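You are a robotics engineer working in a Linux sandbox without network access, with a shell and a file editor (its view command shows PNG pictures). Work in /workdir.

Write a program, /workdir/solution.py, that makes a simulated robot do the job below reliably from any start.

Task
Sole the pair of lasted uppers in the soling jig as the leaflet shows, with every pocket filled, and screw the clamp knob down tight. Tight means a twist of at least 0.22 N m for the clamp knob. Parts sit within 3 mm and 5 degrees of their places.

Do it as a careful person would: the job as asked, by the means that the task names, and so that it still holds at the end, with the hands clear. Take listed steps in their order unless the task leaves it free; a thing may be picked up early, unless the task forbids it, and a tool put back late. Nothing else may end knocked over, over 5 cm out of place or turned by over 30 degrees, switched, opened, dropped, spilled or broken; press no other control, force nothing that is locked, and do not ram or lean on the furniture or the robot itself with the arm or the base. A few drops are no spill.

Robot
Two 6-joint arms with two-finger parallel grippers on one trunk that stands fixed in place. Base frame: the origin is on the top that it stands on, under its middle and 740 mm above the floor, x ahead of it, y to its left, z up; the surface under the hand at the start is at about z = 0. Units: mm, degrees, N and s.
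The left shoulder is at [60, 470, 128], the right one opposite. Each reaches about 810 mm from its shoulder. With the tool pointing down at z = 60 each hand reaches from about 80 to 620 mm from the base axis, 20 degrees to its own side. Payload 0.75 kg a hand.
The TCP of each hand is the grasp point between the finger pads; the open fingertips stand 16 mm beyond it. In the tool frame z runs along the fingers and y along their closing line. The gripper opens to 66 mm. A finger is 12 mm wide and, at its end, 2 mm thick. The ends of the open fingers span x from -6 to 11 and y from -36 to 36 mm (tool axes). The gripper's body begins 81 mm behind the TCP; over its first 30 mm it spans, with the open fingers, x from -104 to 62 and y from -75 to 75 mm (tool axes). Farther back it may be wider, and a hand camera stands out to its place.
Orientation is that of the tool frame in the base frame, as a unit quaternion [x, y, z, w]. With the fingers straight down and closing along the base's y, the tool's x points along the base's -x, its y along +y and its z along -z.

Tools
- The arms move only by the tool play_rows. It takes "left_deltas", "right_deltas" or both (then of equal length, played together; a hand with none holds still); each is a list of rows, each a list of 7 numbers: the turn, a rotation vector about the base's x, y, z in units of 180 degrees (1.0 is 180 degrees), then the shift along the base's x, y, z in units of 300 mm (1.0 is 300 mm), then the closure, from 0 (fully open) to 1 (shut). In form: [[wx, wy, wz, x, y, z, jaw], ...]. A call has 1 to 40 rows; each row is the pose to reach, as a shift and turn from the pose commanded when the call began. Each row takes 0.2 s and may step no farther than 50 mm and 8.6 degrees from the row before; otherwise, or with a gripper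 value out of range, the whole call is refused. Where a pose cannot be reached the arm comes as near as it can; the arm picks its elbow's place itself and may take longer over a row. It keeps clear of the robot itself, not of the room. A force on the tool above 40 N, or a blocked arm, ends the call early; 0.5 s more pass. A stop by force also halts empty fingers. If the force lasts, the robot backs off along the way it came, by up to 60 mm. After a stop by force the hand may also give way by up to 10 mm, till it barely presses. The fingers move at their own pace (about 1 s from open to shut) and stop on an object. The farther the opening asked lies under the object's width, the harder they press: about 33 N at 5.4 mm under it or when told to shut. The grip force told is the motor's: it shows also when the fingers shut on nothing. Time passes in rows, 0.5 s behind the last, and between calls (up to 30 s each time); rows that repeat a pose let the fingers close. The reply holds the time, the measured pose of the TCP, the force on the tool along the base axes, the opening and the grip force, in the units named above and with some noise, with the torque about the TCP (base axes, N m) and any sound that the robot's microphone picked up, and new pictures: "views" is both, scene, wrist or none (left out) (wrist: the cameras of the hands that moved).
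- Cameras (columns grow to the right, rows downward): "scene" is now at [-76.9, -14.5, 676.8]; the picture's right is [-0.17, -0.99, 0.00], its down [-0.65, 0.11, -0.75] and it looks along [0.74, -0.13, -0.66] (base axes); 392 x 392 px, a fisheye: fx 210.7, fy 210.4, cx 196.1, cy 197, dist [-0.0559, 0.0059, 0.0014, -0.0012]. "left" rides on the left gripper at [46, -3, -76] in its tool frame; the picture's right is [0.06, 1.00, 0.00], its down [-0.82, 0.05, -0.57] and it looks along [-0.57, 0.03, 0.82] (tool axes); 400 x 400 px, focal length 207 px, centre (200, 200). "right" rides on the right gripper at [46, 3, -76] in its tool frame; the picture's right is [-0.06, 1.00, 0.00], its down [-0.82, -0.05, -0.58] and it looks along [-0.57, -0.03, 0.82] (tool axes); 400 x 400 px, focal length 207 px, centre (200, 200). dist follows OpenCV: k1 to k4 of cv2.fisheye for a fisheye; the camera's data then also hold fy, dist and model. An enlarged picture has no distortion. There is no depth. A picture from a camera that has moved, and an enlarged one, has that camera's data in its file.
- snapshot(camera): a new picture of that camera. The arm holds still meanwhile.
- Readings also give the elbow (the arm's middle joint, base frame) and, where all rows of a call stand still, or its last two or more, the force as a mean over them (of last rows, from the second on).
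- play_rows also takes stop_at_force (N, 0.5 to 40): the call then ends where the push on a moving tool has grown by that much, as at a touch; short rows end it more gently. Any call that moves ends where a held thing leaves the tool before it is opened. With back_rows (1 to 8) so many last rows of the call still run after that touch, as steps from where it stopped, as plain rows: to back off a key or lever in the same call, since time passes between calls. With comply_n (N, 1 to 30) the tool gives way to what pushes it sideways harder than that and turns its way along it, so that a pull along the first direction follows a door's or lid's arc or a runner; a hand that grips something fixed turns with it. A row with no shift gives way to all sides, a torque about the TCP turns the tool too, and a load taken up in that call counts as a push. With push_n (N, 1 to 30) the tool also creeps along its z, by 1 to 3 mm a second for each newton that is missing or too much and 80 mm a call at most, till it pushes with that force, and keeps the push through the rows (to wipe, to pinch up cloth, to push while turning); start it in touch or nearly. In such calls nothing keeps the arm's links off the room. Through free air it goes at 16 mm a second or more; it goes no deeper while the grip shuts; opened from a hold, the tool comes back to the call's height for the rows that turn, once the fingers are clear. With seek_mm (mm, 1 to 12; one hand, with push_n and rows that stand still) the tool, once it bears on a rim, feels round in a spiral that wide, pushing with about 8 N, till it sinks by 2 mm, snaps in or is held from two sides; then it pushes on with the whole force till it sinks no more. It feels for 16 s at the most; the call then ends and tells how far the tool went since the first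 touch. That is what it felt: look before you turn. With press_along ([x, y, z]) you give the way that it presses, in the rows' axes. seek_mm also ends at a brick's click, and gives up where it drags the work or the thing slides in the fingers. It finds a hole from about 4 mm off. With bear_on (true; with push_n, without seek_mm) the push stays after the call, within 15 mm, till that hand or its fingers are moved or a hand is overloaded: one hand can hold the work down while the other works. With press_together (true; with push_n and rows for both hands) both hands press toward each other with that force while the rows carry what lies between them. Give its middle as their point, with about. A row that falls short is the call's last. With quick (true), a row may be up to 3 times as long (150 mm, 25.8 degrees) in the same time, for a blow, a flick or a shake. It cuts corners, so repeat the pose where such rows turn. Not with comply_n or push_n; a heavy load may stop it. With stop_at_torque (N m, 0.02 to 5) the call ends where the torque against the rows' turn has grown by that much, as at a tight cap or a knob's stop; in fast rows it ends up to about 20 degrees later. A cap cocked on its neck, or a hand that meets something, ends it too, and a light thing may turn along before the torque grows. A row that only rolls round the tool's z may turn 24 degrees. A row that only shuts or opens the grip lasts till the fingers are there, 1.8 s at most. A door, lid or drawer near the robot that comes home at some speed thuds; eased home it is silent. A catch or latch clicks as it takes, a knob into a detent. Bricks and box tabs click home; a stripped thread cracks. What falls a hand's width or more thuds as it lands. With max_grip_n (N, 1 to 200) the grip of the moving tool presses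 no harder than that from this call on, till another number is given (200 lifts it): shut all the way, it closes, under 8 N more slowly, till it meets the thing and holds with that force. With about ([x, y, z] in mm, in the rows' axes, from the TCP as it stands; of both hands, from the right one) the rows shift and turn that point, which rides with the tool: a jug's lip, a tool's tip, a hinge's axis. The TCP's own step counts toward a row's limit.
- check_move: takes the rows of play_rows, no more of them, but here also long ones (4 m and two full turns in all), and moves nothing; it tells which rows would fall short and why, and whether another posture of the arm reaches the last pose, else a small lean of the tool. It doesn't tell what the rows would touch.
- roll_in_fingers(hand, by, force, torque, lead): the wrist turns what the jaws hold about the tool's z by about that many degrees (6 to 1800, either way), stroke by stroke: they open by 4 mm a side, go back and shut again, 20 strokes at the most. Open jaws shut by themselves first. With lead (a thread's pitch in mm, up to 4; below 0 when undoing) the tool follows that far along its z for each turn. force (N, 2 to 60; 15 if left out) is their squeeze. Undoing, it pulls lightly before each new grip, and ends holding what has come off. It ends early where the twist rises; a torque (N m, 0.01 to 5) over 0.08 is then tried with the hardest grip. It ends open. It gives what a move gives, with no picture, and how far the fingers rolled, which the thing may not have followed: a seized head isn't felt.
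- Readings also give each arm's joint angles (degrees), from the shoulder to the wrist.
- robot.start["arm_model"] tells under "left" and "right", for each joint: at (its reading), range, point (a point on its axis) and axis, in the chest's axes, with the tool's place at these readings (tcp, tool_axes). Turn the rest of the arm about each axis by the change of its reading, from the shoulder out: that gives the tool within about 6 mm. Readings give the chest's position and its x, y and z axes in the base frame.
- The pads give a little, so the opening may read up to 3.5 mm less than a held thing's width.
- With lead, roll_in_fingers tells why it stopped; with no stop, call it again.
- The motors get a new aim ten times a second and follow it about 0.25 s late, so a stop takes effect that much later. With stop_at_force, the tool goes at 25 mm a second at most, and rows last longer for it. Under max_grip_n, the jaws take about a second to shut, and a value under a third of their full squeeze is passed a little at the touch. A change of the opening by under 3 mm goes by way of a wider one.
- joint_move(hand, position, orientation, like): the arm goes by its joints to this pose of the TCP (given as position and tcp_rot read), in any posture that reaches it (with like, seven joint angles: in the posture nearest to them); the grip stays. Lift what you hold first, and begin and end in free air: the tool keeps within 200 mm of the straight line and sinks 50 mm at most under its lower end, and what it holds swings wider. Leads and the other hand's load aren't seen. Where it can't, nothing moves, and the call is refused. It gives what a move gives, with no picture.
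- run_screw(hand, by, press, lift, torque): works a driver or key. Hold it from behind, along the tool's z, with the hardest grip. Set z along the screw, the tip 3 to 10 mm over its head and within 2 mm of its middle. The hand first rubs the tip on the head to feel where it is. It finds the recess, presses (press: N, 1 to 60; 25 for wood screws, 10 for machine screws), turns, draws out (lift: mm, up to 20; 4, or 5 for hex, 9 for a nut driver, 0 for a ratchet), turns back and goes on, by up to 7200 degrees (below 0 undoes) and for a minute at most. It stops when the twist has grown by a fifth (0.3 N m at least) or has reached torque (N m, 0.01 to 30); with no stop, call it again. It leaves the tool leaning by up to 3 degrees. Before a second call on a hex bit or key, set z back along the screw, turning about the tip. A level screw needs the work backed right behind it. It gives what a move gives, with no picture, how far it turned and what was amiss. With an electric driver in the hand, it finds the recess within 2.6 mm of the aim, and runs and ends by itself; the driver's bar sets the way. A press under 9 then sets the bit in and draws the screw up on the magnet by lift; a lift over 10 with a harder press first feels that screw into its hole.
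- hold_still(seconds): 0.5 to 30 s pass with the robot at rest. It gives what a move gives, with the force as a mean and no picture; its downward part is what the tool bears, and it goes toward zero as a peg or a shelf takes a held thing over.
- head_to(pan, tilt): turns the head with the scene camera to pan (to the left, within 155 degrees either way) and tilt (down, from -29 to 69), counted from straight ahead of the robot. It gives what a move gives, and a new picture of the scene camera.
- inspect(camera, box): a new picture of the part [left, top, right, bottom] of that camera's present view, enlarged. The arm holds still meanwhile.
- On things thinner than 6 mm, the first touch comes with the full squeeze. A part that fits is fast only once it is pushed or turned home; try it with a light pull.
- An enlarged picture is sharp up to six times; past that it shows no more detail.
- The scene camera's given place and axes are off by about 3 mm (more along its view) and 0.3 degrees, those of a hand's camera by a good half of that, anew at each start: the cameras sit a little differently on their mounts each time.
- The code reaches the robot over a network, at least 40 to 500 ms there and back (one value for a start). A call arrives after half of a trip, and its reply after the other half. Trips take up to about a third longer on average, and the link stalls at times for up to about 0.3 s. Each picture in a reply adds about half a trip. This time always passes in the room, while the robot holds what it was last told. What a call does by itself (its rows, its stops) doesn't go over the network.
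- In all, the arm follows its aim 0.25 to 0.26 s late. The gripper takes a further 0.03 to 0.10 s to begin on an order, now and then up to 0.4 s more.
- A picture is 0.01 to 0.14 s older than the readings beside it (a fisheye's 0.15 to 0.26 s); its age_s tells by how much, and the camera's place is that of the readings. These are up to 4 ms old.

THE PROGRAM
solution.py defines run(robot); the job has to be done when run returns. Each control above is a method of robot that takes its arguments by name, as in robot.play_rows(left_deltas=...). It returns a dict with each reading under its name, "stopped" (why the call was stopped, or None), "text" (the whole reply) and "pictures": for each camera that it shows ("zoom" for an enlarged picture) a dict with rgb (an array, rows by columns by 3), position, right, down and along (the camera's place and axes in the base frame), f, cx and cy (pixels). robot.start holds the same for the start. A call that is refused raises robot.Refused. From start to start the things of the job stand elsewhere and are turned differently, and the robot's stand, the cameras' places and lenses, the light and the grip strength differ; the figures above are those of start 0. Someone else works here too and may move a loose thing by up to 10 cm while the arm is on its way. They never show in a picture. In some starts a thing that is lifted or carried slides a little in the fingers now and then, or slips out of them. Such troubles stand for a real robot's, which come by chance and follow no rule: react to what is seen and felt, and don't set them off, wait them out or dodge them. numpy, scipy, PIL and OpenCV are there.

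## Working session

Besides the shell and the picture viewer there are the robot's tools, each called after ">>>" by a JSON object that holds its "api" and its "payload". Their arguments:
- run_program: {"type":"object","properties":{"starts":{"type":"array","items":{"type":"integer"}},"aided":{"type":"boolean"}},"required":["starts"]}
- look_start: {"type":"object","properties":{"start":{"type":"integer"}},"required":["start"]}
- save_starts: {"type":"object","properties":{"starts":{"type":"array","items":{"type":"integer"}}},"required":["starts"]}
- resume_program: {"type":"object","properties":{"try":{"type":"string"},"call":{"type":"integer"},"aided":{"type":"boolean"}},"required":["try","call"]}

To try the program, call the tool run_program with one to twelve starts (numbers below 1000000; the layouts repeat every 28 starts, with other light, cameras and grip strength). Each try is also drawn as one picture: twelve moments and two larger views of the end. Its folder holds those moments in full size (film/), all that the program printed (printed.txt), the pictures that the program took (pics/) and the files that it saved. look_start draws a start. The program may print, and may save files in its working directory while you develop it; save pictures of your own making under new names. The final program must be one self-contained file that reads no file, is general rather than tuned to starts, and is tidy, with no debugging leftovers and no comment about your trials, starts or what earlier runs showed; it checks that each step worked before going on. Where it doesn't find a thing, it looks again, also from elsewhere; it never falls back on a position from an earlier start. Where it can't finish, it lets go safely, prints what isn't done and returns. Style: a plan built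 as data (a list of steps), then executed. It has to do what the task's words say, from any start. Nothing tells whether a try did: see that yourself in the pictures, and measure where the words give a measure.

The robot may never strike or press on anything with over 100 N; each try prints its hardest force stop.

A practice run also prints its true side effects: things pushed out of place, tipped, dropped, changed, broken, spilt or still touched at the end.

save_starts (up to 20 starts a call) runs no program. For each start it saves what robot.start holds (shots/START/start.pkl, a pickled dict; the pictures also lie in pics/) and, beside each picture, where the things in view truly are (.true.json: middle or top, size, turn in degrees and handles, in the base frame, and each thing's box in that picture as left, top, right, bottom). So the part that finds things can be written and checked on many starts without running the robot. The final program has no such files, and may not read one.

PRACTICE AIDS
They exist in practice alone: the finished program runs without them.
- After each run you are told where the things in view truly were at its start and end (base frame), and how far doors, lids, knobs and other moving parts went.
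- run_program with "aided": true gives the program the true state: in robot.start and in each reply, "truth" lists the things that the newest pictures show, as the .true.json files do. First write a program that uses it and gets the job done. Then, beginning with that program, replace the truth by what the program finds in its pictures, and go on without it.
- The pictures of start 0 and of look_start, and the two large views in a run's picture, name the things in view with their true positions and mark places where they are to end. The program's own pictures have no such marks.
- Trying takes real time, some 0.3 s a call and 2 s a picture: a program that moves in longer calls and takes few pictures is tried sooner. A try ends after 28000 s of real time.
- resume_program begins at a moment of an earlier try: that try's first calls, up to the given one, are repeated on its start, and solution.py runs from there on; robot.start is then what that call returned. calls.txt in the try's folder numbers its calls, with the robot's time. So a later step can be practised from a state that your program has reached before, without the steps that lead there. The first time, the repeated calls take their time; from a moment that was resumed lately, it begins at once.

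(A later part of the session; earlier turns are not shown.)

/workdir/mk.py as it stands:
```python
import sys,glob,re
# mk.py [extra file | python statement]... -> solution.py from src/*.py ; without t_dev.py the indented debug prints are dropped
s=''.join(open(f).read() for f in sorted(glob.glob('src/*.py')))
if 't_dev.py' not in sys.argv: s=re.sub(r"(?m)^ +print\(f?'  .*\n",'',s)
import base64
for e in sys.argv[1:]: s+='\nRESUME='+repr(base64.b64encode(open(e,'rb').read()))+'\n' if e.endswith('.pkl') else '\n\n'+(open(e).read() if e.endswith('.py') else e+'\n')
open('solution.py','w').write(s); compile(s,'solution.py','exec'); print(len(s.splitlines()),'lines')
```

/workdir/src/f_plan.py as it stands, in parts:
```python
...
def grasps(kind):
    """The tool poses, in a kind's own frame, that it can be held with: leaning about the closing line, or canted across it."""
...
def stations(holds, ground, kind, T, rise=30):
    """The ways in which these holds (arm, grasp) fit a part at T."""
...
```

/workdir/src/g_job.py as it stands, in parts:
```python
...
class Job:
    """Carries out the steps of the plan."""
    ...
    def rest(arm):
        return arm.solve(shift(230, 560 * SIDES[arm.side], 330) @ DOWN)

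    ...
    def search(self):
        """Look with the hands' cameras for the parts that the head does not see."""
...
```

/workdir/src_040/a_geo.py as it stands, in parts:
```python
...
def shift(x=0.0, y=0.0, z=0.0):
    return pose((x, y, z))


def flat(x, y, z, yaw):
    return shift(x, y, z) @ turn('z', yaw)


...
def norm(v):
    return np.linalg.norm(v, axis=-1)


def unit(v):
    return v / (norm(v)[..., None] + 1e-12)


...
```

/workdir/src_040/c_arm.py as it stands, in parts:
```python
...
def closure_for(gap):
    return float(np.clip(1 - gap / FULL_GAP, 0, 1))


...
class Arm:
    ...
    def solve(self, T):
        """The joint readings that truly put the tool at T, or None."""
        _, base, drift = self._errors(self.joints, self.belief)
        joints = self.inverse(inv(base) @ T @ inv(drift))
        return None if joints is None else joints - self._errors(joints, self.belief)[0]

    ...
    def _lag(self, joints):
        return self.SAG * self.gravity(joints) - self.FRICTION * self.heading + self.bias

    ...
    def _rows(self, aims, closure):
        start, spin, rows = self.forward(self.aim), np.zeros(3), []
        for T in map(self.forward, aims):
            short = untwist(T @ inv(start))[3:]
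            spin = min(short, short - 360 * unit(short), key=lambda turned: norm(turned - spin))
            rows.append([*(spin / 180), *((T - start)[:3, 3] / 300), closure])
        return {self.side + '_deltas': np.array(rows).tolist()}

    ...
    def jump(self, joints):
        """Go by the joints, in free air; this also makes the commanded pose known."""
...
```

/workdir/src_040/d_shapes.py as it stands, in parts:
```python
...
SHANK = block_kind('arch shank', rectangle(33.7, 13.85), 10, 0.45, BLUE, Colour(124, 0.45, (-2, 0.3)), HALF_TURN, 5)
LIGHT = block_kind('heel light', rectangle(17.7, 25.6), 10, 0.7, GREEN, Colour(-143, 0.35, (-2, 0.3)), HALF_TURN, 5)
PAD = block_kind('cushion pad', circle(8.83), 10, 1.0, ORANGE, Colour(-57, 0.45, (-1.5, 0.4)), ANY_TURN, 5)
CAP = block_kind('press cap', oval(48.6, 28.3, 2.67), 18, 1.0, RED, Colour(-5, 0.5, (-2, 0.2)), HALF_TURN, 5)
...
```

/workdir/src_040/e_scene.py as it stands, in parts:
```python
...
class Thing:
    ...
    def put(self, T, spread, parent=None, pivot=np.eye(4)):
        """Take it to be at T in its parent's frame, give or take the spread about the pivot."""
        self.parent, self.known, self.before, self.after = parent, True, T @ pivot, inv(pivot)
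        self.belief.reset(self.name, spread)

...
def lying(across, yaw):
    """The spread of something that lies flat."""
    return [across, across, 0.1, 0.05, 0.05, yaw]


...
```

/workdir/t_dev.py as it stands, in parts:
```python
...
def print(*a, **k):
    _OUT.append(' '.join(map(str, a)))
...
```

```bash
cd /workdir; cat src/e_scene.py
```

```text
# ---------------------------------------------------------------- where things are

class Thing:
    """Something in the scene. It rides on its parent (an arm or another thing), or lies on the table."""

    def __init__(self, belief, name, kind):
        self.belief, self.name, self.kind = belief, name, kind
        self.parent, self.known, self.done, self.unsure, self.width = None, False, False, False, 0.0

    def put(self, T, spread, parent=None, pivot=np.eye(4)):
        """Take it to be at T in its parent's frame, give or take the spread about the pivot."""
        self.parent, self.known, self.before, self.after = parent, True, T @ pivot, inv(pivot)
        self.belief.reset(self.name, spread)

    def local(self, values=None):
        return self.before @ twist((values or self.belief)[self.name]) @ self.after

    def pose(self, values=None):
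        return self.local(values) if self.parent is None else self.parent.pose(values) @ self.local(values)

    def middle(self):
        return carry(self.pose(), self.kind.middle)

    def shapes(self):
        return self.kind.sunk if self.done else self.kind.shapes

    def lineage(self):
        return [self] + (self.parent.lineage() if isinstance(self.parent, Thing) else [])

    def loosen(self, spread):
        self.belief.loosen(self.name, spread)


def lying(across, yaw):
    """The spread of something that lies flat."""
    return [across, across, 0.1, 0.05, 0.05, yaw]


def free(along, about):
    return [along] * 3 + [about] * 3


class Ground:
    """The height of everything on the table, and the same widened by several margins."""

    CORNER, SIZE = np.array([-200, -850]), np.array([1100, 1700])
    MARGINS = (0, 1, 2, 3, 4, 6, 8, 11, 15)

    def __init__(self, blocks):
        level = np.zeros(self.SIZE, np.uint8)
        for outline, height in sorted(blocks, key=lambda block: block[1]):
            corners = np.round((outline - self.CORNER)[:, ::-1] * 8).astype(np.int32)
            cv2.fillPoly(level, [corners], int(np.clip(height, 0, 255)), shift=3)
        levels = [level]
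        for step in np.diff(self.MARGINS):
            shape = cv2.MORPH_RECT if len(levels) == 2 else cv2.MORPH_ELLIPSE
            levels.append(cv2.dilate(levels[-1], cv2.getStructuringElement(shape, (2 * step + 1,) * 2)))
        self.levels = np.dstack(levels)

    def under(self, points):
        i, j = np.clip(np.round(points[:, :2] - self.CORNER).astype(int), 0, self.SIZE - 1).T
        return self.levels[i, j]

    def room(self, points):
        """The widest margin that all these points keep; -1 if one of them strikes something."""
        clear = np.all(self.under(points) <= np.minimum(points[:, 2:], 254), 0).sum()
        return self.MARGINS[clear - 1] if clear else -1

    def resting(self, kind, T):
        """How a kind comes to lie if it is let down over the flat pose T."""
        heights = self.under(carry(T, kind.feet))[:, 0].astype(float)
        if not heights.any():
            return T
        plane = np.c_[kind.feet[:, :2], np.ones(len(heights))]
        ahead, aside, height = linprog([0, 0, 1], -plane, -heights, bounds=[(-0.5, 0.5), (-0.5, 0.5), (0, None)]).x
        return T @ twist([0, 0, height, *np.degrees(np.arctan([aside, -ahead])), 0])

    def landing(self, kind, eye, x, y, yaw):
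        """The lowest resting pose of a kind whose patch shows, from the eye, as if it lay on the table at x, y."""
        for lift in (*range(0, 40, 4), *range(40, 160, 12)):
            xy = eye[:2] + ([x, y] - eye[:2]) * (1 - lift / (eye[2] - kind.patch[1]))
            T = self.resting(kind, flat(*xy, 0, yaw) @ shift(*-kind.middle))
            if carry(T, kind.middle)[2] <= lift + 2:
                break
        return T


class Overhead:
    """Pictures from one place, laid on the table's plane, in tints relative to the table's own."""

    STEP, CORNER, SIZE = 2.0, np.array([-60, -680]), (440, 680)

    def __init__(self, views, cameras, screens):
        self.eye = cameras[0][:3, 3]
        points = at_height(self.CORNER + self.STEP * np.indices(self.SIZE).reshape(2, -1).T, 0)
        rgb, inside = np.zeros((*self.SIZE, 3), np.float32), np.zeros(self.SIZE)
        for view, camera in zip(views, cameras):
            seen = carry(inv(camera), points)
            pixels = view.pixels(seen).reshape(*self.SIZE, 2)
            depth = np.minimum(pixels, view.size - 1 - pixels).min(2) * (seen[:, 2] > 20).reshape(self.SIZE)
            better = depth > inside
            rgb[better], inside[better] = view.colours(pixels)[better], depth[better]
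        valid = (inside > 0).astype(np.uint8)
        for points in screens:
            cv2.fillConvexPoly(valid, cv2.convexHull(self.cells(points)[:, ::-1].astype(np.int32)), 0)
        table = np.median(rgb[valid > 0], 0)
        tint = np.log((np.where(valid[..., None], rgb, table) + 8) / (table + 8))
        red, blue = tint[..., 0] - tint[..., 1], tint[..., 2] - tint[..., 1]
        self.hue, self.saturation = np.degrees(np.arctan2(blue, red)), np.hypot(red, blue)
        level = tint.mean(2)
        around = cv2.medianBlur(np.clip(128 + 100 * level, 0, 255).astype(np.uint8), 61) / 100 - 1.28
        self.brightness = level - np.clip(around, -0.3, 0.3)
        slope = np.hypot(*np.gradient(cv2.GaussianBlur(level, (0, 0), 0.8)))
        self.relief = cv2.erode(cv2.dilate(slope, np.ones((7, 7))), np.ones((13, 13)))

    def cells(self, points):
        """Where points in the room show in the grid."""
        below = self.eye[:2] + (points[:, :2] - self.eye[:2]) * self.eye[2] / np.maximum(self.eye[2] - points[:, 2:], 20)
        return (below - self.CORNER) / self.STEP

    def places(self, kind, count):
        """The likeliest (x, y, yaw) for the patch of a kind's colour."""
        colour, (outline, height) = kind.colour, kind.patch
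        mask = (self.brightness > colour.brightness[0]) & (self.brightness < colour.brightness[1]) & (self.relief >= colour.relief)
        if colour.hue is None:
            mask &= self.saturation < colour.saturation
        else:
            mask &= (self.saturation > colour.saturation) & (np.abs(wrap(self.hue - colour.hue)) < 20)
        nearer = 1 - height / self.eye[2]
        outline = (outline - kind.middle[:2]) / nearer / self.STEP
        half = int(norm(outline).max()) + 9
        yaws = [0] if kind.round else range(0, 180, 12)
        answers = []
        for yaw in yaws:
            inner = np.zeros((2 * half + 1,) * 2, np.float32)
            cv2.fillPoly(inner, [np.round(outline @ turn('z', -yaw)[:2, :2] + half)[:, ::-1].astype(np.int32)], 1)
            ring = cv2.dilate(inner, np.ones((15, 15))) - cv2.dilate(inner, np.ones((7, 7)))
            answers.append(cv2.filter2D(mask.astype(np.float32), -1, inner / inner.sum() - ring / ring.sum()))
        best, which = np.max(answers, 0), np.argmax(answers, 0)
        found = []
        while len(found) < count and best.max() > 0.12:
            i, j = np.unravel_index(best.argmax(), best.shape)
            xy = self.eye[:2] + (self.CORNER + self.STEP * np.array([i, j]) - self.eye[:2]) * nearer
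            if abs(xy[1]) < np.interp(xy[0], [0, 60, 150, 220], [380, 380, 540, 640]) and norm(xy) > 55:
                found.append((*xy, yaws[which[i, j]]))
            cv2.circle(best, (int(j), int(i)), int(0.8 * (half - 9)) + 5, 0, -1)
        return found


def fisheye_pixels(picture, points):
    lens = np.array([[picture['f'], 0, picture['cx']], [0, picture['fy'], picture['cy']], [0, 0, 1.0]])
    seen = carry(inv(View(picture).given), points)[None]
    return cv2.fisheye.projectPoints(seen, np.zeros(3), np.zeros(3), lens, np.array(picture['dist'], float))[0][0]


def in_sight(view, camera, thing):
    seen = carry(inv(camera) @ thing.pose(), thing.kind.shapes[0].points)
    pixels = view.pixels(seen)
    return np.any((seen[:, 2] > 20) & np.all((pixels > -30) & (pixels < view.size + 30), 1))


class Scene:
    """The jig, the leaflet and the parts, as the cameras find them."""

    WALL = 330.0

    def __init__(self, robot, belief, kinds):
        self.robot, self.belief = robot, belief
        self.jig, self.leaflet = Thing(belief, 'jig', JIG), Thing(belief, 'leaflet', LEAFLET)
        self.parts = [Thing(belief, f'{kind.name} {number}', kind) for number, kind in enumerate(kinds)]
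        self.tilts = cycle((60, 57, 63))
        belief.reset('head', [3, 3, 4, 0.3, 0.3, 0.3])

    def things(self):
        return [thing for thing in [self.jig, self.leaflet] + self.parts if thing.known]

    def loose(self, kind=None):
        return [part for part in self.parts if not part.done and kind in (None, part.kind)]

    def missing(self):
        return [part for part in self.loose() if not part.known]

    def ground(self, without=None):
        blocks = [(circle(52), 20), (circle(36), 255), (rectangle(400, 1700, self.jig.pose()[0, 3] + self.WALL + 200), 255)]
        for y in (-470, 470):
            blocks += [(circle(106, 16, 60, y)[1::2], 6), (circle(70, 16, 60, y), 170)]
        for thing in self.things():
            if thing is not without:
                T = thing.pose()
                blocks += [(carry(T, at_height(outline, 0))[:, :2], T[2, 3] + height + 0.3) for outline, height in thing.kind.blocks]
        return Ground(blocks)

    # from the head

    def tiles(self):
        """Enlarged pictures of the whole table."""
        picture = self.robot.head_to(pan=0, tilt=next(self.tilts))['pictures']['scene']
        views = []
        for x in (170, 520):
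            for y in (-370, 0, 370):
                corners = fisheye_pixels(picture, at_height(rectangle(370, 390, x, y), 0))
                middle, half = (corners.min(0) + corners.max(0)) / 2, np.ptp(corners, axis=0).max() / 2
                box = [int(v) for v in (*(middle - half), *(middle + half))]
                views.append(View(self.robot.inspect(camera='scene', box=box)['pictures']['zoom']))
        return views

    @staticmethod
    def head_camera(view, values):
        return view.given @ twist(values['head'])

    def match(self, kind, views, camera_of, start, spread, search=0, reaches=(6, 3, 2)):
        """Lay a kind on the edges near a flat pose: the pose found, and the fit."""
        backs = [inv(camera_of(view, self.belief)) for view in views]

        def layout_of(x):
            T = start @ flat(x[0], x[1], 0, x[2])
            return [(view, shape, back @ T, True) for view, back in zip(views, backs) for shape in kind.shapes]

        x, information = np.zeros(3), prior(spread)
        if search:
            x, _ = coarse_fit(layout_of, x, information + prior(1e3, 1e3, 0.1), search)
        fit = Fit(layout_of, x, information, reaches)
        return start @ flat(fit.x[0], fit.x[1], 0, fit.x[2]), fit

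    def settle_in(self, thing, T, views, camera_of, groups):
        """Enter a thing that was found at T into the belief."""
        thing.put(T, lying(20, 10))
        self.belief.accept(self.belief.fit(groups + [thing.name], lambda values: [
            (view, shape, inv(camera_of(view, values)) @ thing.pose(values), True)
            for view in views for shape in thing.kind.shapes], (2,)))
        thing.loosen(lying(0.6, 0.2 if thing is self.jig else 1.5))

    def find_fixtures(self, views):
        def best(thing, views, starts, spread, search):
            found = [self.match(thing.kind, views, self.head_camera, start, spread, search, (10, 5, 3, 2)) for start in starts]
            T, fit = max(found, key=lambda pair: np.dot(pair[1].scores, pair[1].counts))
            if fit.merit < 0.45:
                raise Trouble(f'the {thing.name} was not found')
            self.settle_in(thing, T, views, self.head_camera, [])

        best(self.jig, views[4:5], [flat(370, 0, 0, yaw) for yaw in range(-12, 13, 4)], [80, 80, 8], 120)
        behind = [self.jig.pose() @ shift(x, y) for x in (130, 142, 160) for y in range(-120, 121, 15)]
        best(self.leaflet, views[3:], behind, [30, 60, 4], 0)

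    def screens(self):
        """Points round each of the things whose colours could be taken for a part's."""
        tall = [self.leaflet] + [part for part in self.loose() if part.known and part.kind.height > 50]
        arcs = [carry(self.jig.pose(), prism(outline, PLATE_TOP, top)) for outline, top in JIG.blocks[2:]]
        return arcs + [carry(thing.pose(), np.vstack([shape.points for shape in thing.kind.shapes])) for thing in tall]

    def find_parts(self, views, camera_of, groups):
        """Look for the missing parts, the tall ones first."""
        cameras = [camera_of(view, self.belief) for view in views]
        for tall in (True, False):
            batch = [part for part in self.missing() if (part.kind.height > 50) == tall]
            overhead, ground, sightings = Overhead(views, cameras, self.screens()), self.ground(), []
            for kind in dict.fromkeys(part.kind for part in batch):
                for place in overhead.places(kind, sum(part.kind.colour == kind.colour for part in self.parts) + 2):
                    sightings.append((*self.sighting(kind, place, ground, views, cameras, camera_of), kind))
            for score, T, view, kind in sorted(sightings, key=lambda sighting: -sighting[0]):
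                wanted = [part for part in batch if part.kind is kind and not part.known]
                eye, top = cameras[0][:3, 3], kind.middle + [0, 0, kind.patch[1]]
                rivals = [carry(part.pose(), part.kind.middle + [0, 0, part.kind.patch[1]]) for part in self.parts
                          if part.known and (not part.done or part.kind.colour == kind.colour)]
                if score > 0.5 and wanted and all(norm(np.cross(unit(carry(T, top) - eye), rival - eye)) > 9 for rival in rivals):
                    self.settle_in(wanted[0], T, [view], camera_of, groups)

    def sighting(self, kind, place, ground, views, cameras, camera_of):
        """How well a kind fits round a patch of its colour, its pose there, and the view that shows it."""
        x, y, yaw = place
        centred = [np.abs(view.pixels(carry(inv(camera), [[x, y, kind.patch[1]]]))[0] - view.size / 2).max()
                   for view, camera in zip(views, cameras)]
        view, eye = views[np.argmin(centred)], cameras[0][:3, 3]
        extra = range(0, 360, 24) if kind.height > 50 else {1: HALF_TURN, 2: (0, 45, 90, 135)}.get(len(kind.turns), (0,))
        found = [self.match(kind, [view], camera_of, ground.landing(kind, eye, x, y, yaw + e), [8, 8, 12], 10) for e in extra]
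        T, _ = max(found, key=lambda pair: pair[1].merit)
        found += [self.match(kind, [view], camera_of, T @ offset, [8, 8, 12])
                  for offset in (shift(), shift(x=-4), shift(x=4), shift(y=-3), shift(y=3))]
        T, fit = max(found, key=lambda pair: pair[1].merit)
        return fit.merit, T, view

    # from a hand

    def look(self, arm, view, focus, search=0, guesses=({},), reaches=(8, 4, 2), near=130):
        """Fit the things in focus, their neighbours and the fingers to a picture of the hand's camera.

        The fit has a score and a count of edge samples for each thing.
        """
        camera = arm.camera()
        others = [thing for thing in self.things() if thing not in focus and in_sight(view, camera, thing)]
        centre = arm.pose()[:2, 3]
        tracked = focus + [thing for thing in others if thing is self.jig or
                           thing is not self.leaflet and norm(thing.pose()[:2, 3] - centre) < near]
        covers = [thing for thing in others if thing not in tracked]
        fingers = [(FINGERS[side], shift(y=side * arm.gap / 2)) for side in (-1, 1)]

        def layout_from(values):
            back, hand = inv(arm.camera(values)), inv(arm.mount(values))
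            return ([(view, shape, T, thing in tracked) for thing in tracked + covers
                     for T in [back @ thing.pose(values)] for shape in thing.shapes()]
                    + [(view, shape, hand @ T, False) for shape, T in fingers])

        names = list(dict.fromkeys(member.name for thing in tracked for member in thing.lineage()))
        fit = self.belief.fit(arm.groups + names, layout_from, reaches, search, guesses)
        owners = np.array([number for number, thing in enumerate(tracked) for _ in thing.shapes()])
        counts, hits = (np.bincount(owners, weights) for weights in (fit.counts, np.multiply(fit.counts, fit.scores)))
        fit.count, fit.score = dict(zip(tracked, counts)), dict(zip(tracked, hits / np.maximum(counts, 1)))
        return fit
```

```bash
cd /workdir; cat src/d_shapes.py | sed -n 1,211p; cat x_near.py; cat t_dev.py
```

```text
# ---------------------------------------------------------------- the hand, the jig and the parts

def look_of(*rgb):
    """The colour weighting that is blind to every shade of this colour, and rises toward grey."""
    colour = unit(np.array(rgb, float))
    look = 1 - colour.sum() * colour
    return tuple(look / np.abs(look).max())


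def tint_of(*rgb):
    """The colour weighting that is blind to every grey, and rises away from this colour."""
    look = np.mean(rgb) - np.array(rgb, float)
    return tuple(look / np.abs(look).max())


DARK, BRIGHT = (1 / 3, 1 / 3, 1 / 3), (-1 / 3, -1 / 3, -1 / 3)
BLUE, TEAL, GREEN, MAGENTA = (50, 95, 190), (50, 185, 145), (50, 145, 70), (165, 82, 115)
YELLOW, ORANGE, RED, PINK = (215, 180, 45), (230, 125, 40), (185, 52, 42), (215, 135, 130)

FINGERTIP = np.array([[8.4, 0.0, 17.7], [-1.3, 0.0, 16.3]])
FINGER_EDGE = np.array([[14.04, 14.82, -12], [8.41, 0.48, 17.67], [-1.23, -0.07, 16.27], [-21.52, 5.53, -40]])
FINGER_BLADE = np.vstack([FINGERTIP, FINGERTIP + [0, 2, 0], [[-26, 6, -52], [-26, 26, -52], [18, 4, -37], [18, 24, -37]]])
FINGER_ROOT = np.array([[x, y, z] for x, z in ((18, -37), (27, -43), (29, -54), (18, -80), (-26, -52), (-22, -80))
                        for y in (4.5, 27)])
FINGERS = {side: Shape(2.0).line((FINGER_EDGE * [1, side, 1])[::side], DARK, closed=False)
           .solid(np.maximum(FINGER_BLADE, [-99, 2.9, -99]) * [1, side, 1]).solid(FINGER_ROOT * [1, side, 1]) for side in (-1, 1)}
FINGER_SKIN = np.vstack([skin(FINGER_BLADE, 2.5), skin(FINGER_ROOT, 6)])
BODY_SKIN = np.vstack([skin(prism(outline, low, high), 7) for outline, low, high in (
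    (rectangle(46, 152), -105, -71), (rectangle(42, 24, 43), -100, -63),
    (rectangle(84, 46, -63), -140, -90), (circle(38, 8), -235, -105))])


def hand_points(gap):
    """Points on the hand, in the tool frame."""
    finger = FINGER_SKIN + [0, gap / 2, 0]
    return np.vstack([finger, finger * [1, -1, 1], BODY_SKIN])


Grip = namedtuple('Grip', 'x y yaw width tips cost')
ROUGH = 3.4  # a grip that costs this much or more only serves to move a part about the table
Colour = namedtuple('Colour', 'hue saturation brightness relief', defaults=[0])


class Kind:
    """One sort of thing, in its own frame with z = 0 at its underside.

    shapes, sunk: what the cameras see of it, free and in its place.  blocks: (outline, height), the room that it takes.
    grips: where the fingertips may close on it.  turns: the turns about z that leave it the same.
    colour and patch: the tint, relative to the table's, and the (outline, height) that it is found by.
    """

    def __init__(self, name, shapes, blocks, grips=(), turns=(0,), colour=None, patch=None):
        self.name, self.shapes, self.blocks, self.grips, self.turns = name, shapes, blocks, grips, turns
        self.colour, self.patch, self.sunk = colour, patch or blocks[0], shapes
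        self.middle = np.r_[(self.patch[0].min(0) + self.patch[0].max(0)) / 2, 0]
        self.height = max(height for _, height in blocks)
        self.length = np.ptp(blocks[0][0], axis=0).max()
        self.round = turns == ANY_TURN
        if grips:
            self.skin, self.feet = skin(prism(blocks[0][0], 0, 3), 7), skin(prism(grown(blocks[0][0], -3), 0, 0.1), 4)


ANY_TURN, HALF_TURN = tuple(range(0, 360, 15)), (0, 180)

PLATE_TOP = 12.0
STUD_X, STUD_RADIUS, STUD_TOP = -41.4, 3.8, 151.7
HEEL_ARC = np.array([[-59.6, 86.0], [-66.8, 83.5], [-75.2, 78.0], [-80.9, 69.5], [-82.0, 62.2],
                     [-80.8, 54.8], [-76.1, 47.2], [-67.9, 41.4], [-59.8, 38.2]])
TOE_ARC = np.array([[58.6, 26.8], [68.4, 29.1], [77.0, 33.8], [83.0, 40.3], [86.2, 47.8], [86.7, 55.4],
                    [85.9, 62.2], [82.3, 69.7], [75.5, 77.0], [69.1, 81.3], [61.2, 85.4]])
LETTERS = {'left': [[10.9, 69.5], [-10.7, 69.4], [-11.1, 53.2], [-7.3, 53.4], [-7.3, 65.1], [10.9, 65.1]],
           'right': [[9.2, -54.2], [-9.0, -54.1], [-9.3, -57.9], [-2.1, -57.9], [-2.7, -62.8], [-9.0, -66.8], [-10.5, -72.5],
                     [-2.0, -66.5], [1.0, -69.5], [4.6, -70.3], [7.8, -68.7], [9.6, -64.5]]}
LEFT_SOLE = np.array([
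    [-77.0, -6.7], [-73.0, -11.8], [-66.3, -16.5], [-54.7, -19.9], [-43.0, -22.2], [-30.2, -23.6], [-16.4, -25.1],
    [-2.4, -26.6], [11.6, -28.0], [25.6, -29.2], [38.9, -30.0], [48.6, -30.1], [58.8, -29.0], [66.8, -26.0],
    [72.9, -21.9], [76.7, -17.0], [78.5, -11.6], [78.7, -5.1], [77.1, 1.5], [73.0, 7.4], [65.2, 13.6], [54.2, 19.2],
    [42.6, 23.4], [30.7, 26.8], [20.5, 28.1], [11.2, 27.8], [-1.9, 26.5], [-15.8, 25.0], [-29.6, 23.5], [-42.0, 22.0],
    [-53.2, 19.7], [-64.9, 16.7], [-72.7, 11.8], [-76.7, 6.9], [-78.3, 2.2], [-78.3, -1.9]])
SOLE_WIDTHS = ((-25, 48.5), (-12, 50.9), (0, 53.3), (12, 55.7))
OUTSOLE_FLOOR, MIDSOLE_BED, POCKET_DEPTH = 3.0, 17.0, 10.0
ROUND_POCKETS, LIGHT_POCKET, SHANK_POCKET = ((-53.1, -0.1), (40.15, 7.95), (40.15, -13.95)), (-27.45, -0.1), (5.0, -0.1)
NECK, NECK_TOP, CAP_SEAT = (-43.7, -1.05), 81.7, 75.0
UPPER_LINES = ([[-16.7, 17.3, 44.4], [-13.4, 13.2, 49.2], [-9.0, 7.8, 54.7], [-7.2, -0.2, 57.0],
                [-8.4, -8.4, 55.2], [-11.8, -13.3, 51.1], [-15.4, -17.9, 46.8]],
               [[-1.1, -18.4, 41.7], [2.4, -13.7, 45.6], [5.0, -8.3, 48.9], [5.9, -0.3, 50.4],
                [4.7, 7.4, 48.6], [0.3, 15.8, 43.0], [-4.1, 18.1, 39.6]],
               [[50.1, -25.1, 11.6], [61.6, -21.5, 13.8], [68.8, -15.8, 14.7], [71.1, -8.6, 14.6],
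                [69.6, -0.7, 14.0], [63.2, 5.8, 14.5], [52.6, 13.0, 13.1]])
BAR_SEAT, THREAD_START = 125.0, 145.0


def jig_kind():
    arcs, plate, stud = Shape(), Shape(-1.0), Shape()
    outline = rectangle(207.7, 248.1)
    blocks = [(outline, PLATE_TOP), (circle(STUD_RADIUS + 1, 12, STUD_X), STUD_TOP + 2)]
    for middle in (HEEL_ARC, TOE_ARC, mirrored(HEEL_ARC), mirrored(TOE_ARC)):
        along = unit(np.gradient(middle, axis=0))
        out = np.c_[along[:, 1], -along[:, 0]]
        blocks.append((np.vstack([middle + 4.2 * out, (middle - 4.2 * out)[::-1]]), PLATE_TOP + 6))
        for k in range(len(middle) - 1):
            m, n = middle[k:k + 2], out[k:k + 2]
            arcs.piece(np.vstack([prism(m + 4.16 * n, PLATE_TOP, PLATE_TOP + 5.86), prism(m - 4.16 * n, PLATE_TOP, PLATE_TOP + 4.16),
                                  at_height(m - 2.46 * n, PLATE_TOP + 5.86)]), look_of(*BLUE), group='arcs')
    plate.line(at_height(outline, PLATE_TOP), DARK, True, 0.5).solid(prism(outline, -5, PLATE_TOP))
    for x, y in rectangle(188, 228):
        plate.piece(prism(circle(4.83, 6, x, y), PLATE_TOP, PLATE_TOP + 1.5), DARK)
    for letter in LETTERS.values():
        plate.line(at_height(letter, PLATE_TOP), DARK)
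    rod = prism(circle(STUD_RADIUS, 16, STUD_X), PLATE_TOP, STUD_TOP)
    return Kind('jig', [arcs, plate, stud.piece(rod, DARK, True).solid(rod)], blocks)


def leaflet_kind(lean=0.53):
    """The leaflet leans back from its lower edge, whose middle is its origin."""
    corners = np.array([[262 * lean, 210, 264], [0, 210, 2], [0, -210, 2], [262 * lean, -210, 264]])
    sheet = Shape().line(corners, BRIGHT, closed=False).solid(np.vstack([corners, corners + [20, 0, 0]]))
    steps = [(rectangle(196 - z * lean, 424, 97 + z * lean / 2), z + 10) for z in range(0, 260, 10)]
    return Kind('leaflet', [sheet], steps)


def sided(side, points):
    return np.array(points, float) if side == 'left' else mirrored(points)


def sole_grips(extra, tips, rim, floor):
    """Across the whole sole or, where there is no room beside it, on its rim."""
    across = [Grip(x, 0, yaw, width + extra, tips, abs(x) / 25) for x, width in SOLE_WIDTHS for yaw in HALF_TURN]
    edge = (dict(SOLE_WIDTHS)[0] + extra - rim) / 2
    return across + [Grip(0, sign * edge, yaw + 5.5 * sign, rim, floor + 0.8, 9) for sign in (-1, 1) for yaw in HALF_TURN]


def sole_edge(side, margin, z):
    return at_height(sided(side, grown(LEFT_SOLE, margin)), z)


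def outsole_kind(side):
    outline, inner = (sole_edge(side, margin, 0)[:, :2] for margin in (1.4, -1.58))
    letter = np.array(LETTERS[side])
    letter = 0.47 * (letter - (letter.min(0) + letter.max(0)) / 2) - [2.3, 0.4]
    shape = Shape(0.5).piece(np.vstack([sole_edge(side, 2.0, 3.0), sole_edge(side, 1.38, 8.6)]), look_of(*MAGENTA), weight=0.6)
    shape.piece(np.vstack([sole_edge(side, 1.38, 3.0), sole_edge(side, 1.3, 8.9)]), tint_of(*MAGENTA), weight=0.6)
    shape.line(at_height(inner, 7.0), DARK, weight=0.3).line(at_height(letter, 3.95), BRIGHT, weight=2).solid(prism(outline, -1.5, 7))
    return Kind(side + ' outsole', [shape], [(outline, OUTSOLE_FLOOR), (band(outline, inner), 9)], sole_grips(2.8, 2.5, 2.9, OUTSOLE_FLOOR),
                colour=Colour(28, 0.22, (-1.6, 0.2)), patch=(outline, 6))


def midsole_kind(side):
    outline, inner = (sole_edge(side, margin, 0)[:, :2] for margin in (0.9, -2.66))
    shape = Shape(-0.3)
    for pocket in [circle(9.5, 20, *centre) for centre in ROUND_POCKETS] + [rectangle(18.9, 26.8, *LIGHT_POCKET),
                                                                            rectangle(35.0, 15.3, *SHANK_POCKET)]:
        shape.line(at_height(sided(side, pocket), 17.3), DARK)
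    shape.line(at_height(inner, 21.2), DARK, weight=0.3).line(sole_edge(side, -0.5, 23.9), BRIGHT, weight=0.4)
    shape.solid(prism(outline, -1, MIDSOLE_BED - 1.2))
    return Kind(side + ' midsole', [shape], [(outline, MIDSOLE_BED), (band(outline, inner), 23)], sole_grips(2.6, 13, 3.5, MIDSOLE_BED),
                colour=Colour(None, 0.3, (-0.9, 2.0), 0.04), patch=(outline, 18))


def upper_kind(side):
    centre = np.multiply(NECK, [1, SIDES[side]])
    base, neck = sided(side, grown(LEFT_SOLE, -4)), oval(38.8, 18.6, 2.71) + centre
    peg = np.vstack([prism(neck, 50, NECK_TOP - 1.5), at_height(grown(neck, -1.5), NECK_TOP)])
    ring, angle = oval(49.9, 25.3, 2.28, -1.0, 16) + centre, np.arange(16) * np.pi / 8
    rise = 55.2 + 1.8 * np.cos(angle) + 5.4 * np.cos(2 * angle) - 0.4 * np.cos(3 * angle)
    collar = np.vstack([np.c_[grown(ring, 3.1 * c), rise + 3.1 * s] for c, s in circle(1.0, 12)[[-2, -1, 0, 1, 2, 3]]])
    *strap, toe = (sided(side, line) for line in UPPER_LINES)
    bulk = np.vstack([prism(base, 1, 10), toe, collar, *strap, [[-73, 0, 30], [-62, 14, 30], [-62, -14, 30]]])
    top = Shape(1).piece(peg, look_of(*TEAL), group='neck').piece(np.c_[grown(ring, -2.3), rise], tint_of(*TEAL), group='neck', weight=0.3).solid(peg)
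    body = Shape(1).piece(collar, tint_of(*PINK), weight=0.5).line(toe, DARK, closed=False).solid(bulk - [0, 0, 4])
    body.piece(prism(base, 1, 8), DARK, True, 'body', 0.5).piece(bulk, DARK, group='body', weight=0)
    for edge in strap:
        body.line(edge, BRIGHT, closed=False)
    blocks = [(base, 24), (oval(120, 48, 3, -16), 42), (oval(84, 38, 3, -34), 58), (grown(ring, 3), 64), (neck, NECK_TOP)]
    return Kind('lasted ' + side + ' upper', [top, body], blocks, [Grip(*centre, yaw, 18.5, 67, 0) for yaw in HALF_TURN],
                colour=Colour(-173, 0.5, (-1.6, 0.4)), patch=(grown(neck, 3), 75))


def block_kind(name, outline, height, bevel, rgb, colour, turns, tips, hole=0.0):
    """A part that is one bevelled prism, held across its middle."""
    body = bevelled(outline, height, bevel)
    shape = Shape(0.3).piece(body, look_of(*rgb) if rgb else DARK).solid(body)
    if rgb:
        shape.piece(body, tint_of(*rgb), weight=0.5)
    if hole:
        shape.line(at_height(circle(hole), height - 0.5), DARK, weight=3 if turns == ANY_TURN else 1)
    length, width = np.ptp(outline, axis=0)
    grips = [Grip(0, 0, 0, width, tips, 1.5 * (width > length + 1))]
    if length > FULL_GAP:
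        grips += [Grip(x, 0, 0, width, tips, ROUGH + abs(x) / 25) for x in (-50, -25, 25, 50)]
    elif turns == HALF_TURN:
        grips.append(Grip(0, 0, 90, length, tips, 0 if length < 40 else ROUGH))
    if height == POCKET_DEPTH:
        grips += [grip._replace(tips=height, cost=ROUGH + 3) for grip in grips]
    kind = Kind(name, [shape], [(outline, height)], grips, turns, colour)
    if height == POCKET_DEPTH:
        kind.sunk = [Shape().line(at_height(grown(outline, -bevel / 4), height - bevel / 2), look_of(*rgb))]
        kind.rgb, kind.face = np.array(rgb), np.vstack([at_height(outline * share, height) for share in (0.3, 0.5, 0.7)])
    return kind


JIG, LEAFLET = jig_kind(), leaflet_kind()
OUTSOLE, MIDSOLE, UPPER = ({side: make(side) for side in SIDES} for make in (outsole_kind, midsole_kind, upper_kind))
SHANK = block_kind('arch shank', rectangle(33.7, 13.85), 10, 0.45, BLUE, Colour(124, 0.45, (-2, 0.3)), HALF_TURN, 5)
LIGHT = block_kind('heel light', rectangle(17.7, 25.6), 10, 0.7, GREEN, Colour(-143, 0.35, (-2, 0.3)), HALF_TURN, 5)
PAD = block_kind('cushion pad', circle(8.83), 10, 1.0, ORANGE, Colour(-57, 0.45, (-1.5, 0.4)), ANY_TURN, 5)
CAP = block_kind('press cap', oval(48.6, 28.3, 2.67), 18, 1.0, RED, Colour(-5, 0.5, (-2, 0.2)), HALF_TURN, 5)
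BAR = block_kind('press bar', rectangle(155.5, 27.6), 12, 0.3, YELLOW, Colour(-84, 0.55, (-1.2, 0.6)), HALF_TURN, 2.5, 4.7)
KNOB = block_kind('clamp knob', circle(17.75), 18, 1.0, None, Colour(None, 0.4, (-4, -0.55)), ANY_TURN, 5, 4.3)
def _run(robot):
    job = Job(robot); arm = job.arms[0]
    for a in job.arms: a.jump(job.rest(a))
    job.scene.jig.put(flat(410, -20, 0, 0), lying(1, 1))
    ground = job.scene.ground()
    old = robot.check_move; texts = []
    def cm(**k):
        r = old(**k); texts.append(r['text']); return r
    robot.check_move = cm
    T = flat(142.3, 387.3, 0, 33)
    found = stations(product([arm], grasps(LIGHT)), ground, LIGHT, T)
    print(len(found))
    for c in found:
        z = c.tool[:3, 2]; lean = np.degrees(np.arccos(-z[2])); radial = unit(T[:2, 3] - arm.shoulder[:2])
        if -z[:2] @ radial < 0.25: continue
        b = arm.barred(c.tool, c.grasp.width + 12)
        print('cost %.1f w %.0f lean %.0f out %.2f cam-in %.2f' % (c.cost, c.grasp.width, lean, -z[:2] @ radial, -c.tool[:2, 0] @ radial), b, texts[-1][26:130])
import pickle, time, traceback, copy, builtins
_OUT = []
def print(*a, **k):
    _OUT.append(' '.join(map(str, a)))
np.set_printoptions(precision=2, suppress=True, linewidth=200)
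LOG, STATE, _look, _run, _tiles = [], dict(step='prep', n=0), Scene.look, run, Scene.tiles
def _draw(fit, view, text):
    im = cv2.resize(np.clip(view.rgb[..., ::-1], 0, 255).astype(np.uint8), None, fx=1.5, fy=1.5, interpolation=cv2.INTER_CUBIC)
    for e, (f, w) in zip(fit.edges, fit.picks):
        for u, k in zip(e.pixels, w):
            cv2.circle(im, tuple(np.round(((u + .5) * 1.5 - .5) * 16).astype(int)), 14, (0, 255, 0) if k > .4 else (0, 0, 255), -1, cv2.LINE_AA, 4)
    cv2.putText(im, text, (3, 14), 0, .5, (0, 255, 255))
    return im
def look(self, arm, view, focus, *a, **k):
    fit = _look(self, arm, view, focus, *a, **k); STATE['n'] += 1; n = STATE['n']
    txt = ' '.join(f'{t.name[-11:]}:{fit.score[t]:.2f}/{fit.count[t]:.0f}' for t in focus)
    d = untwist(inv(arm.pose()) @ arm.pose(fit.values))
    if VERBOSE: print(f'  L{n} {txt} sur {fit.surprise:.1f} arm {d[:3].round(1)} own {(fit.values[focus[0].name] - self.belief[focus[0].name]).round(1)}')
    cv2.imwrite(f'L{n:03d}.jpg', _draw(fit, view, f'{n} {STATE["step"]} {txt}'))
    LOG.append(dict(n=n, step=STATE['step'], view={**view.__dict__, 'rgb': view.rgb.astype(np.uint8)}, cam=arm.camera(fit.values), tool=arm.pose(fit.values), gap=arm.gap, side=arm.side, joints=arm.joints,
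                    focus=[t.name for t in focus], things={t.name: (t.kind.name, t.pose(fit.values)) for t in self.things()}))
    return fit
def tiles(self):
    v = _tiles(self); LOG.append(dict(n=-1, tiles=[{**t.__dict__, 'rgb': t.rgb.astype(np.uint8)} for t in v])); return v
Scene.look, Scene.tiles = look, tiles
def _wrap(cls, name, after):
    old = getattr(cls, name)
    def new(self, *a, **k):
        r = old(self, *a, **k); after(self, r, *a, **k); return r
    setattr(cls, name, new)
_wrap(Arm, 'set_gap', lambda s, r, g: print(f'  gap {g:.1f} -> {s.gap} {s.grip}N z {s.pose()[2,3]:.1f} F {s.force}'))
_wrap(Job, 'choose', lambda s, r, step, *a: print(f'  choice {r[0].name} {r[0].pose()[:2,3].round()} {r[1].arm.side} cost {r[1].cost:.1f} w {r[1].grasp.width:.0f} lean {np.degrees(np.arccos(min(1,-r[1].grasp.tool[2,2]))):.0f}', 'RELAY' if r[2] is not None else ''))
def _known(s, r, views, *a):
    print('  found: missing', [p.name for p in s.missing()], 'raised', [(p.name, *p.middle().round().tolist()) for p in s.loose() if p.known and p.middle()[2] > 1])
    if len(views) == 1: STATE['n'] += 1; cv2.imwrite(f'L{STATE["n"]:03d}.jpg', views[0].rgb[..., ::-1].astype(np.uint8)); LOG.append(dict(n=-2, view={**views[0].__dict__, 'rgb': views[0].rgb.astype(np.uint8)}, cam=a[0](views[0], s.belief))); print(f'  L{STATE["n"]} search')
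_wrap(Scene, 'find_parts', _known)
_wrap(Job, 'examine', lambda s, r, p: print('  examined', p.name, p.middle().round(1), round(yaw_of(p.pose())), 'tilt', round(tilt_of(p.pose()), 1), s.belief.deviation(p.name)))
class Counting:
    def __init__(s, r): s.r, s.start, s.Refused, s.calls, s.clock = r, r.start, r.Refused, 0, 0
    def __getattr__(s, name):
        def f(**k):
            rep = getattr(s.r, name)(**k); s.calls += 1; s.clock = rep.get('clock', s.clock)
            for key in rep:
                if 'sound' in key or 'hear' in key: print('  SOUND', rep[key])
            if rep.get('stopped'): print('  STOP', name, rep['stopped'])
            if name == 'play_rows' and 'short' in rep['text']: print('  SHORT', [l for l in rep['text'].split('\n') if 'short' in l])
            return rep
        return f
STOP, TOURS, RESUME, MOVES, VERBOSE = None, (), None, False, True
def _go(s, r, goal, step=25.0, **k):
    if MOVES and step <= 8: print('    go', step, (s.pose()[:3, 3] - goal[:3, 3]).round(1), untwist(s.pose() @ inv(goal))[3:].round(1))
_wrap(Arm, 'go', _go)
def dump(job):
    nm = lambda p: None if p is None else getattr(p, 'name', None) or p.side
    return dict(belief=job.belief.__dict__, calls=job.robot.calls, placed={k: v.name for k, v in job.placed.items()},
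                arms=[{k: v for k, v in a.__dict__.items() if k not in ('robot', 'belief', 'reply')} for a in job.arms],
                things={t.name: {**{k: v for k, v in t.__dict__.items() if k not in ('belief', 'kind')}, 'parent': nm(t.parent)} for t in [job.scene.jig, job.scene.leaflet] + job.scene.parts})
def restore(robot, d):
    init = Arm.__init__
    def fake(self, robot, side, belief): self.__dict__.update(d['arms'][side == 'right']); self.robot, self.belief = robot, belief
    Arm.__init__ = fake; job = Job(robot); Arm.__init__ = init
    job.belief.__dict__.update(d['belief']); T = {t.name: t for t in [job.scene.jig, job.scene.leaflet] + job.scene.parts}; T.update({a.side: a for a in job.arms})
    for n, v in d['things'].items(): T[n].__dict__.update(v); T[n].parent = T.get(v['parent'])
    job.placed = {k: T[v] for k, v in d['placed'].items()}
    return job
def tour(job, step):
    part = job.placed[step.name]; STATE['step'] = 'tour ' + step.name; ground = job.scene.ground()
    for side in ('left', 'right'):
        arm = job.arms[side == 'right']; sign = SIDES[side]; arm.closure = 0.0; n = 0
        c = carry(job.scene.jig.pose(), [-10, 50 * sign, part.pose()[2, 3] + part.kind.height / 2])
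        for yaw, lean, bearing, dist in ((0, 5, 0, 200), (90, 10, -90, 200), (-90, 25, -90, 210), (170, 10, -30, 200), (-140, 30, -40, 220), (40, 35, -50, 210), (-40, 20, -40, 190), (130, 25, -60, 220)):
            R = turn('z', sign * bearing) @ turn('y', -lean) @ turn('z', sign * (yaw - bearing)) @ DOWN
            for extra in (0, 30, 60):
                T = shift(*(c - (dist + extra) * carry(R, [-0.12, 0, 0.99]) - carry(R, arm.mount()[:3, 3]))) @ R
                if arm.slack(arm.solve(T)) < 0 or ground.room(carry(shift(z=-10) @ T, hand_points(FULL_GAP))) < 11: continue
                try: job.travel(arm, T); job.observe(arm, [job.scene.jig], least=0.0)
                except Trouble as e: print(e)
                break
def _step(name):
    old = getattr(Job, name)
    def new(self, step):
        STATE['step'] = step.name; print(f'== {step.name} call {self.robot.calls} t {self.robot.clock:.0f}')
        if step.name == STOP: raise SystemExit
        r = old(self, step)
        if step.name in TOURS: tour(self, step)
        return r
    setattr(Job, name, new)
for _n in {s.action for s in PLAN} - {'clear_hands'}: _step(_n)
def run(robot):
    robot = Counting(robot); t0 = time.time()
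    try:
        if RESUME:
            d = pickle.loads(__import__('base64').b64decode(RESUME)); robot.calls = d['calls']; job = restore(robot, d)
            if 'EXPERIMENT' in globals(): EXPERIMENT(job)
            else:
                for step in PLAN:
                    if step.name not in job.placed and not job.carry_out(step): break
                job.clear_hands()
        else: _run(robot)
    except SystemExit: pass
    except Exception: print('CRASH', traceback.format_exc())
    print('END calls', robot.calls, 't', robot.clock, 'real', round(time.time() - t0))
    pickle.dump(LOG, open('log.pkl', 'wb')); open('out.txt', 'w').write('\n'.join(_OUT) + '\n')
    builtins.print('\n'.join(l[-300:] for l in _OUT if not l.startswith((' ', '==')))[-700:])
```

```bash
cd /workdir; ls runs | tail -20; cat runs/043_*/out.txt | cut -c1-260 | head -60
```

```text
040_start41
040_start44
040_start56
040_start58
040_start59
040_start60
041_start61
041_start63
041_start64
041_start65
041_start66
041_start67
041_start68
041_start70
041_start71
041_start73
041_start74
041_start75
042_start65
043_start65
60
cost 3.3 w 18 lean 20 out 0.33 cam-in 0.92 True : row 7, 8, 9 (row 7: the arm would meet the robot's body; short by 28.0 mm and 0.0 degrees; another pos
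cost 4.9 w 18 lean 28 out 0.46 cam-in 0.86 True : row 7, 8, 9 (row 7: the arm would meet the robot's body; short by 27.0 mm and 0.0 degrees; another pos
cost 7.1 w 18 lean 36 out 0.58 cam-in 0.79 True : row 7, 8, 9 (row 7: the arm would meet the robot's body; short by 24.0 mm and 0.0 degrees; another pos
cost 7.3 w 18 lean 21 out 0.36 cam-in 0.91 True : row 7, 8, 9 (row 7: the arm would meet the robot's body; short by 24.0 mm and 0.0 degrees; another pos
cost 7.9 w 18 lean 21 out 0.31 cam-in 0.93 True : row 7, 8, 9 (row 7: the arm would meet the robot's body; short by 32.0 mm and 0.0 degrees; another pos
cost 8.1 w 18 lean 19 out 0.26 cam-in 0.95 True : row 7, 8, 9 (row 7: the arm would meet the robot's body; short by 23.0 mm and 0.0 degrees; no clear po
cost 8.9 w 18 lean 25 out 0.38 cam-in 0.90 True : row 7, 8, 9 (row 7: the arm would meet the robot's body; short by 21.0 mm and 0.0 degrees; no clear po
cost 8.9 w 18 lean 29 out 0.48 cam-in 0.85 True : row 7, 8, 9 (row 7: the arm would meet the robot's body; short by 22.0 mm and 0.0 degrees; another pos
cost 9.2 w 18 lean 29 out 0.43 cam-in 0.88 True : row 7, 8, 9 (row 7: the arm would meet the robot's body; short by 31.0 mm and 0.0 degrees; another pos
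cost 9.2 w 18 lean 25 out 0.28 cam-in 0.94 True : row 7, 8, 9 (row 7: the arm would meet the robot's body; short by 38.0 mm and 0.0 degrees; another pos
cost 9.7 w 18 lean 20 out 0.33 cam-in 0.92 True : row 7, 8, 9 (row 7: the arm would meet the robot's body; short by 25.0 mm and 0.0 degrees; another pos
cost 10.5 w 18 lean 31 out 0.51 cam-in 0.84 True : row 7, 8, 9 (row 7: the arm would meet the robot's body; short by 20.0 mm and 0.0 degrees; another pos
cost 10.8 w 18 lean 31 out 0.41 cam-in 0.89 True : row 7, 8, 9 (row 7: the arm would meet the robot's body; short by 36.0 mm and 0.0 degrees; another pos
cost 11.1 w 18 lean 37 out 0.60 cam-in 0.77 True : row 7, 8, 9 (row 7: the arm would meet the robot's body; short by 20.0 mm and 0.0 degrees; another pos
cost 11.1 w 18 lean 37 out 0.55 cam-in 0.81 True : row 7, 8, 9 (row 7: the arm would meet the robot's body; short by 28.0 mm and 0.0 degrees; another pos
cost 11.3 w 18 lean 28 out 0.46 cam-in 0.86 True : row 7, 8, 9 (row 7: the arm would meet the robot's body; short by 24.0 mm and 0.0 degrees; another pos
cost 11.5 w 18 lean 31 out 0.51 cam-in -0.84 True : row 7, 8, 9 (row 7: the arm would meet the robot's body; short by 18.0 mm and 0.0 degrees; another pos
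cost 12.7 w 18 lean 39 out 0.62 cam-in 0.76 True : row 7, 8, 9 (row 7: the arm would meet the robot's body; short by 18.0 mm and 0.0 degrees; another pos
cost 12.8 w 18 lean 37 out 0.60 cam-in -0.77 True : row 7, 8, 9 (row 7: the arm would meet the robot's body; short by 20.0 mm and 0.0 degrees; another pos
cost 13.0 w 18 lean 39 out 0.53 cam-in 0.82 True : row 7, 8, 9 (row 7: the arm would meet the robot's body; short by 34.0 mm and 0.0 degrees; another pos
cost 13.3 w 18 lean 39 out 0.62 cam-in -0.76 True : row 7, 8, 9 (row 7: the arm would meet the robot's body; short by 17.0 mm and 0.0 degrees; another pos
cost 13.5 w 18 lean 36 out 0.58 cam-in 0.79 True : row 7, 8, 9 (row 7: the arm would meet the robot's body; short by 21.0 mm and 0.0 degrees; another pos
cost 13.7 w 18 lean 21 out 0.36 cam-in 0.91 True : row 7, 8, 9 (row 7: the arm would meet the robot's body; short by 24.0 mm and 0.0 degrees; another pos
cost 14.3 w 18 lean 21 out 0.31 cam-in 0.93 True : row 7, 8, 9 (row 7: the arm would meet the robot's body; short by 32.0 mm and 0.0 degrees; another pos
cost 14.5 w 18 lean 39 out 0.53 cam-in -0.82 True : row 7, 8, 9 (row 7: the arm would meet the robot's body; short by 34.0 mm and 0.0 degrees; another pos
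cost 14.5 w 18 lean 19 out 0.26 cam-in 0.95 True : row 7, 8, 9 (row 7: the arm would meet the robot's body; short by 23.0 mm and 0.0 degrees; no clear po
cost 15.3 w 18 lean 25 out 0.38 cam-in 0.90 True : row 7, 8, 9 (row 7: the arm would meet the robot's body; short by 21.0 mm and 0.0 degrees; no clear po
cost 15.3 w 18 lean 29 out 0.48 cam-in 0.85 True : row 7, 8, 9 (row 7: the arm would meet the robot's body; short by 22.0 mm and 0.0 degrees; another pos
cost 15.4 w 18 lean 29 out 0.48 cam-in -0.85 True : row 7, 8, 9 (row 7: the arm would meet the robot's body; short by 21.0 mm and 0.0 degrees; another pos
cost 15.6 w 18 lean 29 out 0.43 cam-in 0.88 True : row 7, 8, 9 (row 7: the arm would meet the robot's body; short by 31.0 mm and 0.0 degrees; another pos
cost 15.6 w 18 lean 25 out 0.28 cam-in 0.94 True : row 7, 8, 9 (row 7: the arm would meet the robot's body; short by 38.0 mm and 0.0 degrees; another pos
cost 16.9 w 18 lean 31 out 0.51 cam-in 0.84 True : row 7, 8, 9 (row 7: the arm would meet the robot's body; short by 20.0 mm and 0.0 degrees; another pos
cost 17.2 w 18 lean 31 out 0.41 cam-in 0.89 True : row 7, 8, 9 (row 7: the arm would meet the robot's body; short by 36.0 mm and 0.0 degrees; another pos
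cost 17.5 w 18 lean 37 out 0.60 cam-in 0.77 True : row 7, 8, 9 (row 7: the arm would meet the robot's body; short by 20.0 mm and 0.0 degrees; another pos
cost 17.5 w 18 lean 37 out 0.55 cam-in 0.81 True : row 7, 8, 9 (row 7: the arm would meet the robot's body; short by 28.0 mm and 0.0 degrees; another pos
cost 17.9 w 18 lean 31 out 0.51 cam-in -0.84 True : row 7, 8, 9 (row 7: the arm would meet the robot's body; short by 18.0 mm and 0.0 degrees; another pos
cost 19.1 w 18 lean 39 out 0.62 cam-in 0.76 True : row 7, 8, 9 (row 7: the arm would meet the robot's body; short by 18.0 mm and 0.0 degrees; another pos
cost 19.2 w 18 lean 37 out 0.60 cam-in -0.77 True : row 7, 8, 9 (row 7: the arm would meet the robot's body; short by 20.0 mm and 0.0 degrees; another pos
cost 19.4 w 18 lean 39 out 0.53 cam-in 0.82 True : row 7, 8, 9 (row 7: the arm would meet the robot's body; short by 34.0 mm and 0.0 degrees; another pos
cost 19.7 w 18 lean 39 out 0.62 cam-in -0.76 True : row 7, 8, 9 (row 7: the arm would meet the robot's body; short by 17.0 mm and 0.0 degrees; another pos
cost 20.9 w 18 lean 39 out 0.53 cam-in -0.82 True : row 7, 8, 9 (row 7: the arm would meet the robot's body; short by 34.0 mm and 0.0 degrees; another pos
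cost 21.8 w 18 lean 29 out 0.48 cam-in -0.85 True : row 7, 8, 9 (row 7: the arm would meet the robot's body; short by 21.0 mm and 0.0 degrees; another pos
END calls 44 t 4.9 real 13
```

```bash
cd /workdir; cp -r src src_041; cat > x_near.py <<'EOF'
def _barred(self, T, gap, slant):
    post = self.shoulder[:2]
    descent = [self.solve(shift(*((3 - slant * max(0, z - 15)) * unit(post - T[:2, 3])), z) @ T) for z in (75, 45, 15, -3)]
    if any(joints is None for joints in descent):
        return 'N'
    path = [*np.linspace(self.joints, descent[0], 7)[1:], *descent[1:]]
    answer = self.robot.check_move(**self._rows([joints - self._lag(joints) for joints in path], closure_for(gap)))
    m = re.search(r'fall short: row ([\d, ]*[6-9]).*?short by ([\d.]+)', answer['text'])
    return '-' if not m else m.group(1).replace(', ', '') + '/' + m.group(2)[:-2]
def _run(robot):
    job = Job(robot); arm = job.arms[0]
    for a in job.arms: a.jump(job.rest(a))
    job.scene.jig.put(flat(410, -20, 0, 0), lying(1, 1))
    ground = job.scene.ground()
    for kind, x, y, yaw in ((LIGHT, 142.3, 387.3, 33), (LIGHT, 142.3, 387.3, 0), (LIGHT, 160, 440, 20), (PAD, 148, 440, 0), (PAD, 155, 420, 0), (SHANK, 100, 365, 70), (CAP, 165, 430, 60)):
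        T = flat(x, y, 0, yaw)
        found = stations(product([arm], grasps(kind)), ground, kind, T)
        print(kind.name, x, y, yaw, 'r', norm(T[:2, 3] - arm.shoulder[:2]).round(), len(found))
        n = 0
        for c in found:
            z = c.tool[:3, 2]; lean = np.degrees(np.arccos(-z[2])); radial = unit(T[:2, 3] - arm.shoulder[:2])
            if -z[:2] @ radial < 0.3: continue
            n += 1
            if n > 14: break
            print('  cost %.1f w %.0f lean %.0f out %.2f cam-in %.2f' % (c.cost, c.grasp.width, lean, -z[:2] @ radial, -c.tool[:2, 0] @ radial), [_barred(arm, c.tool, c.grasp.width + 12, s) for s in (0.7, 1.5)])
EOF
python mk.py t_dev.py x_near.py
```

```text
2098 lines
```

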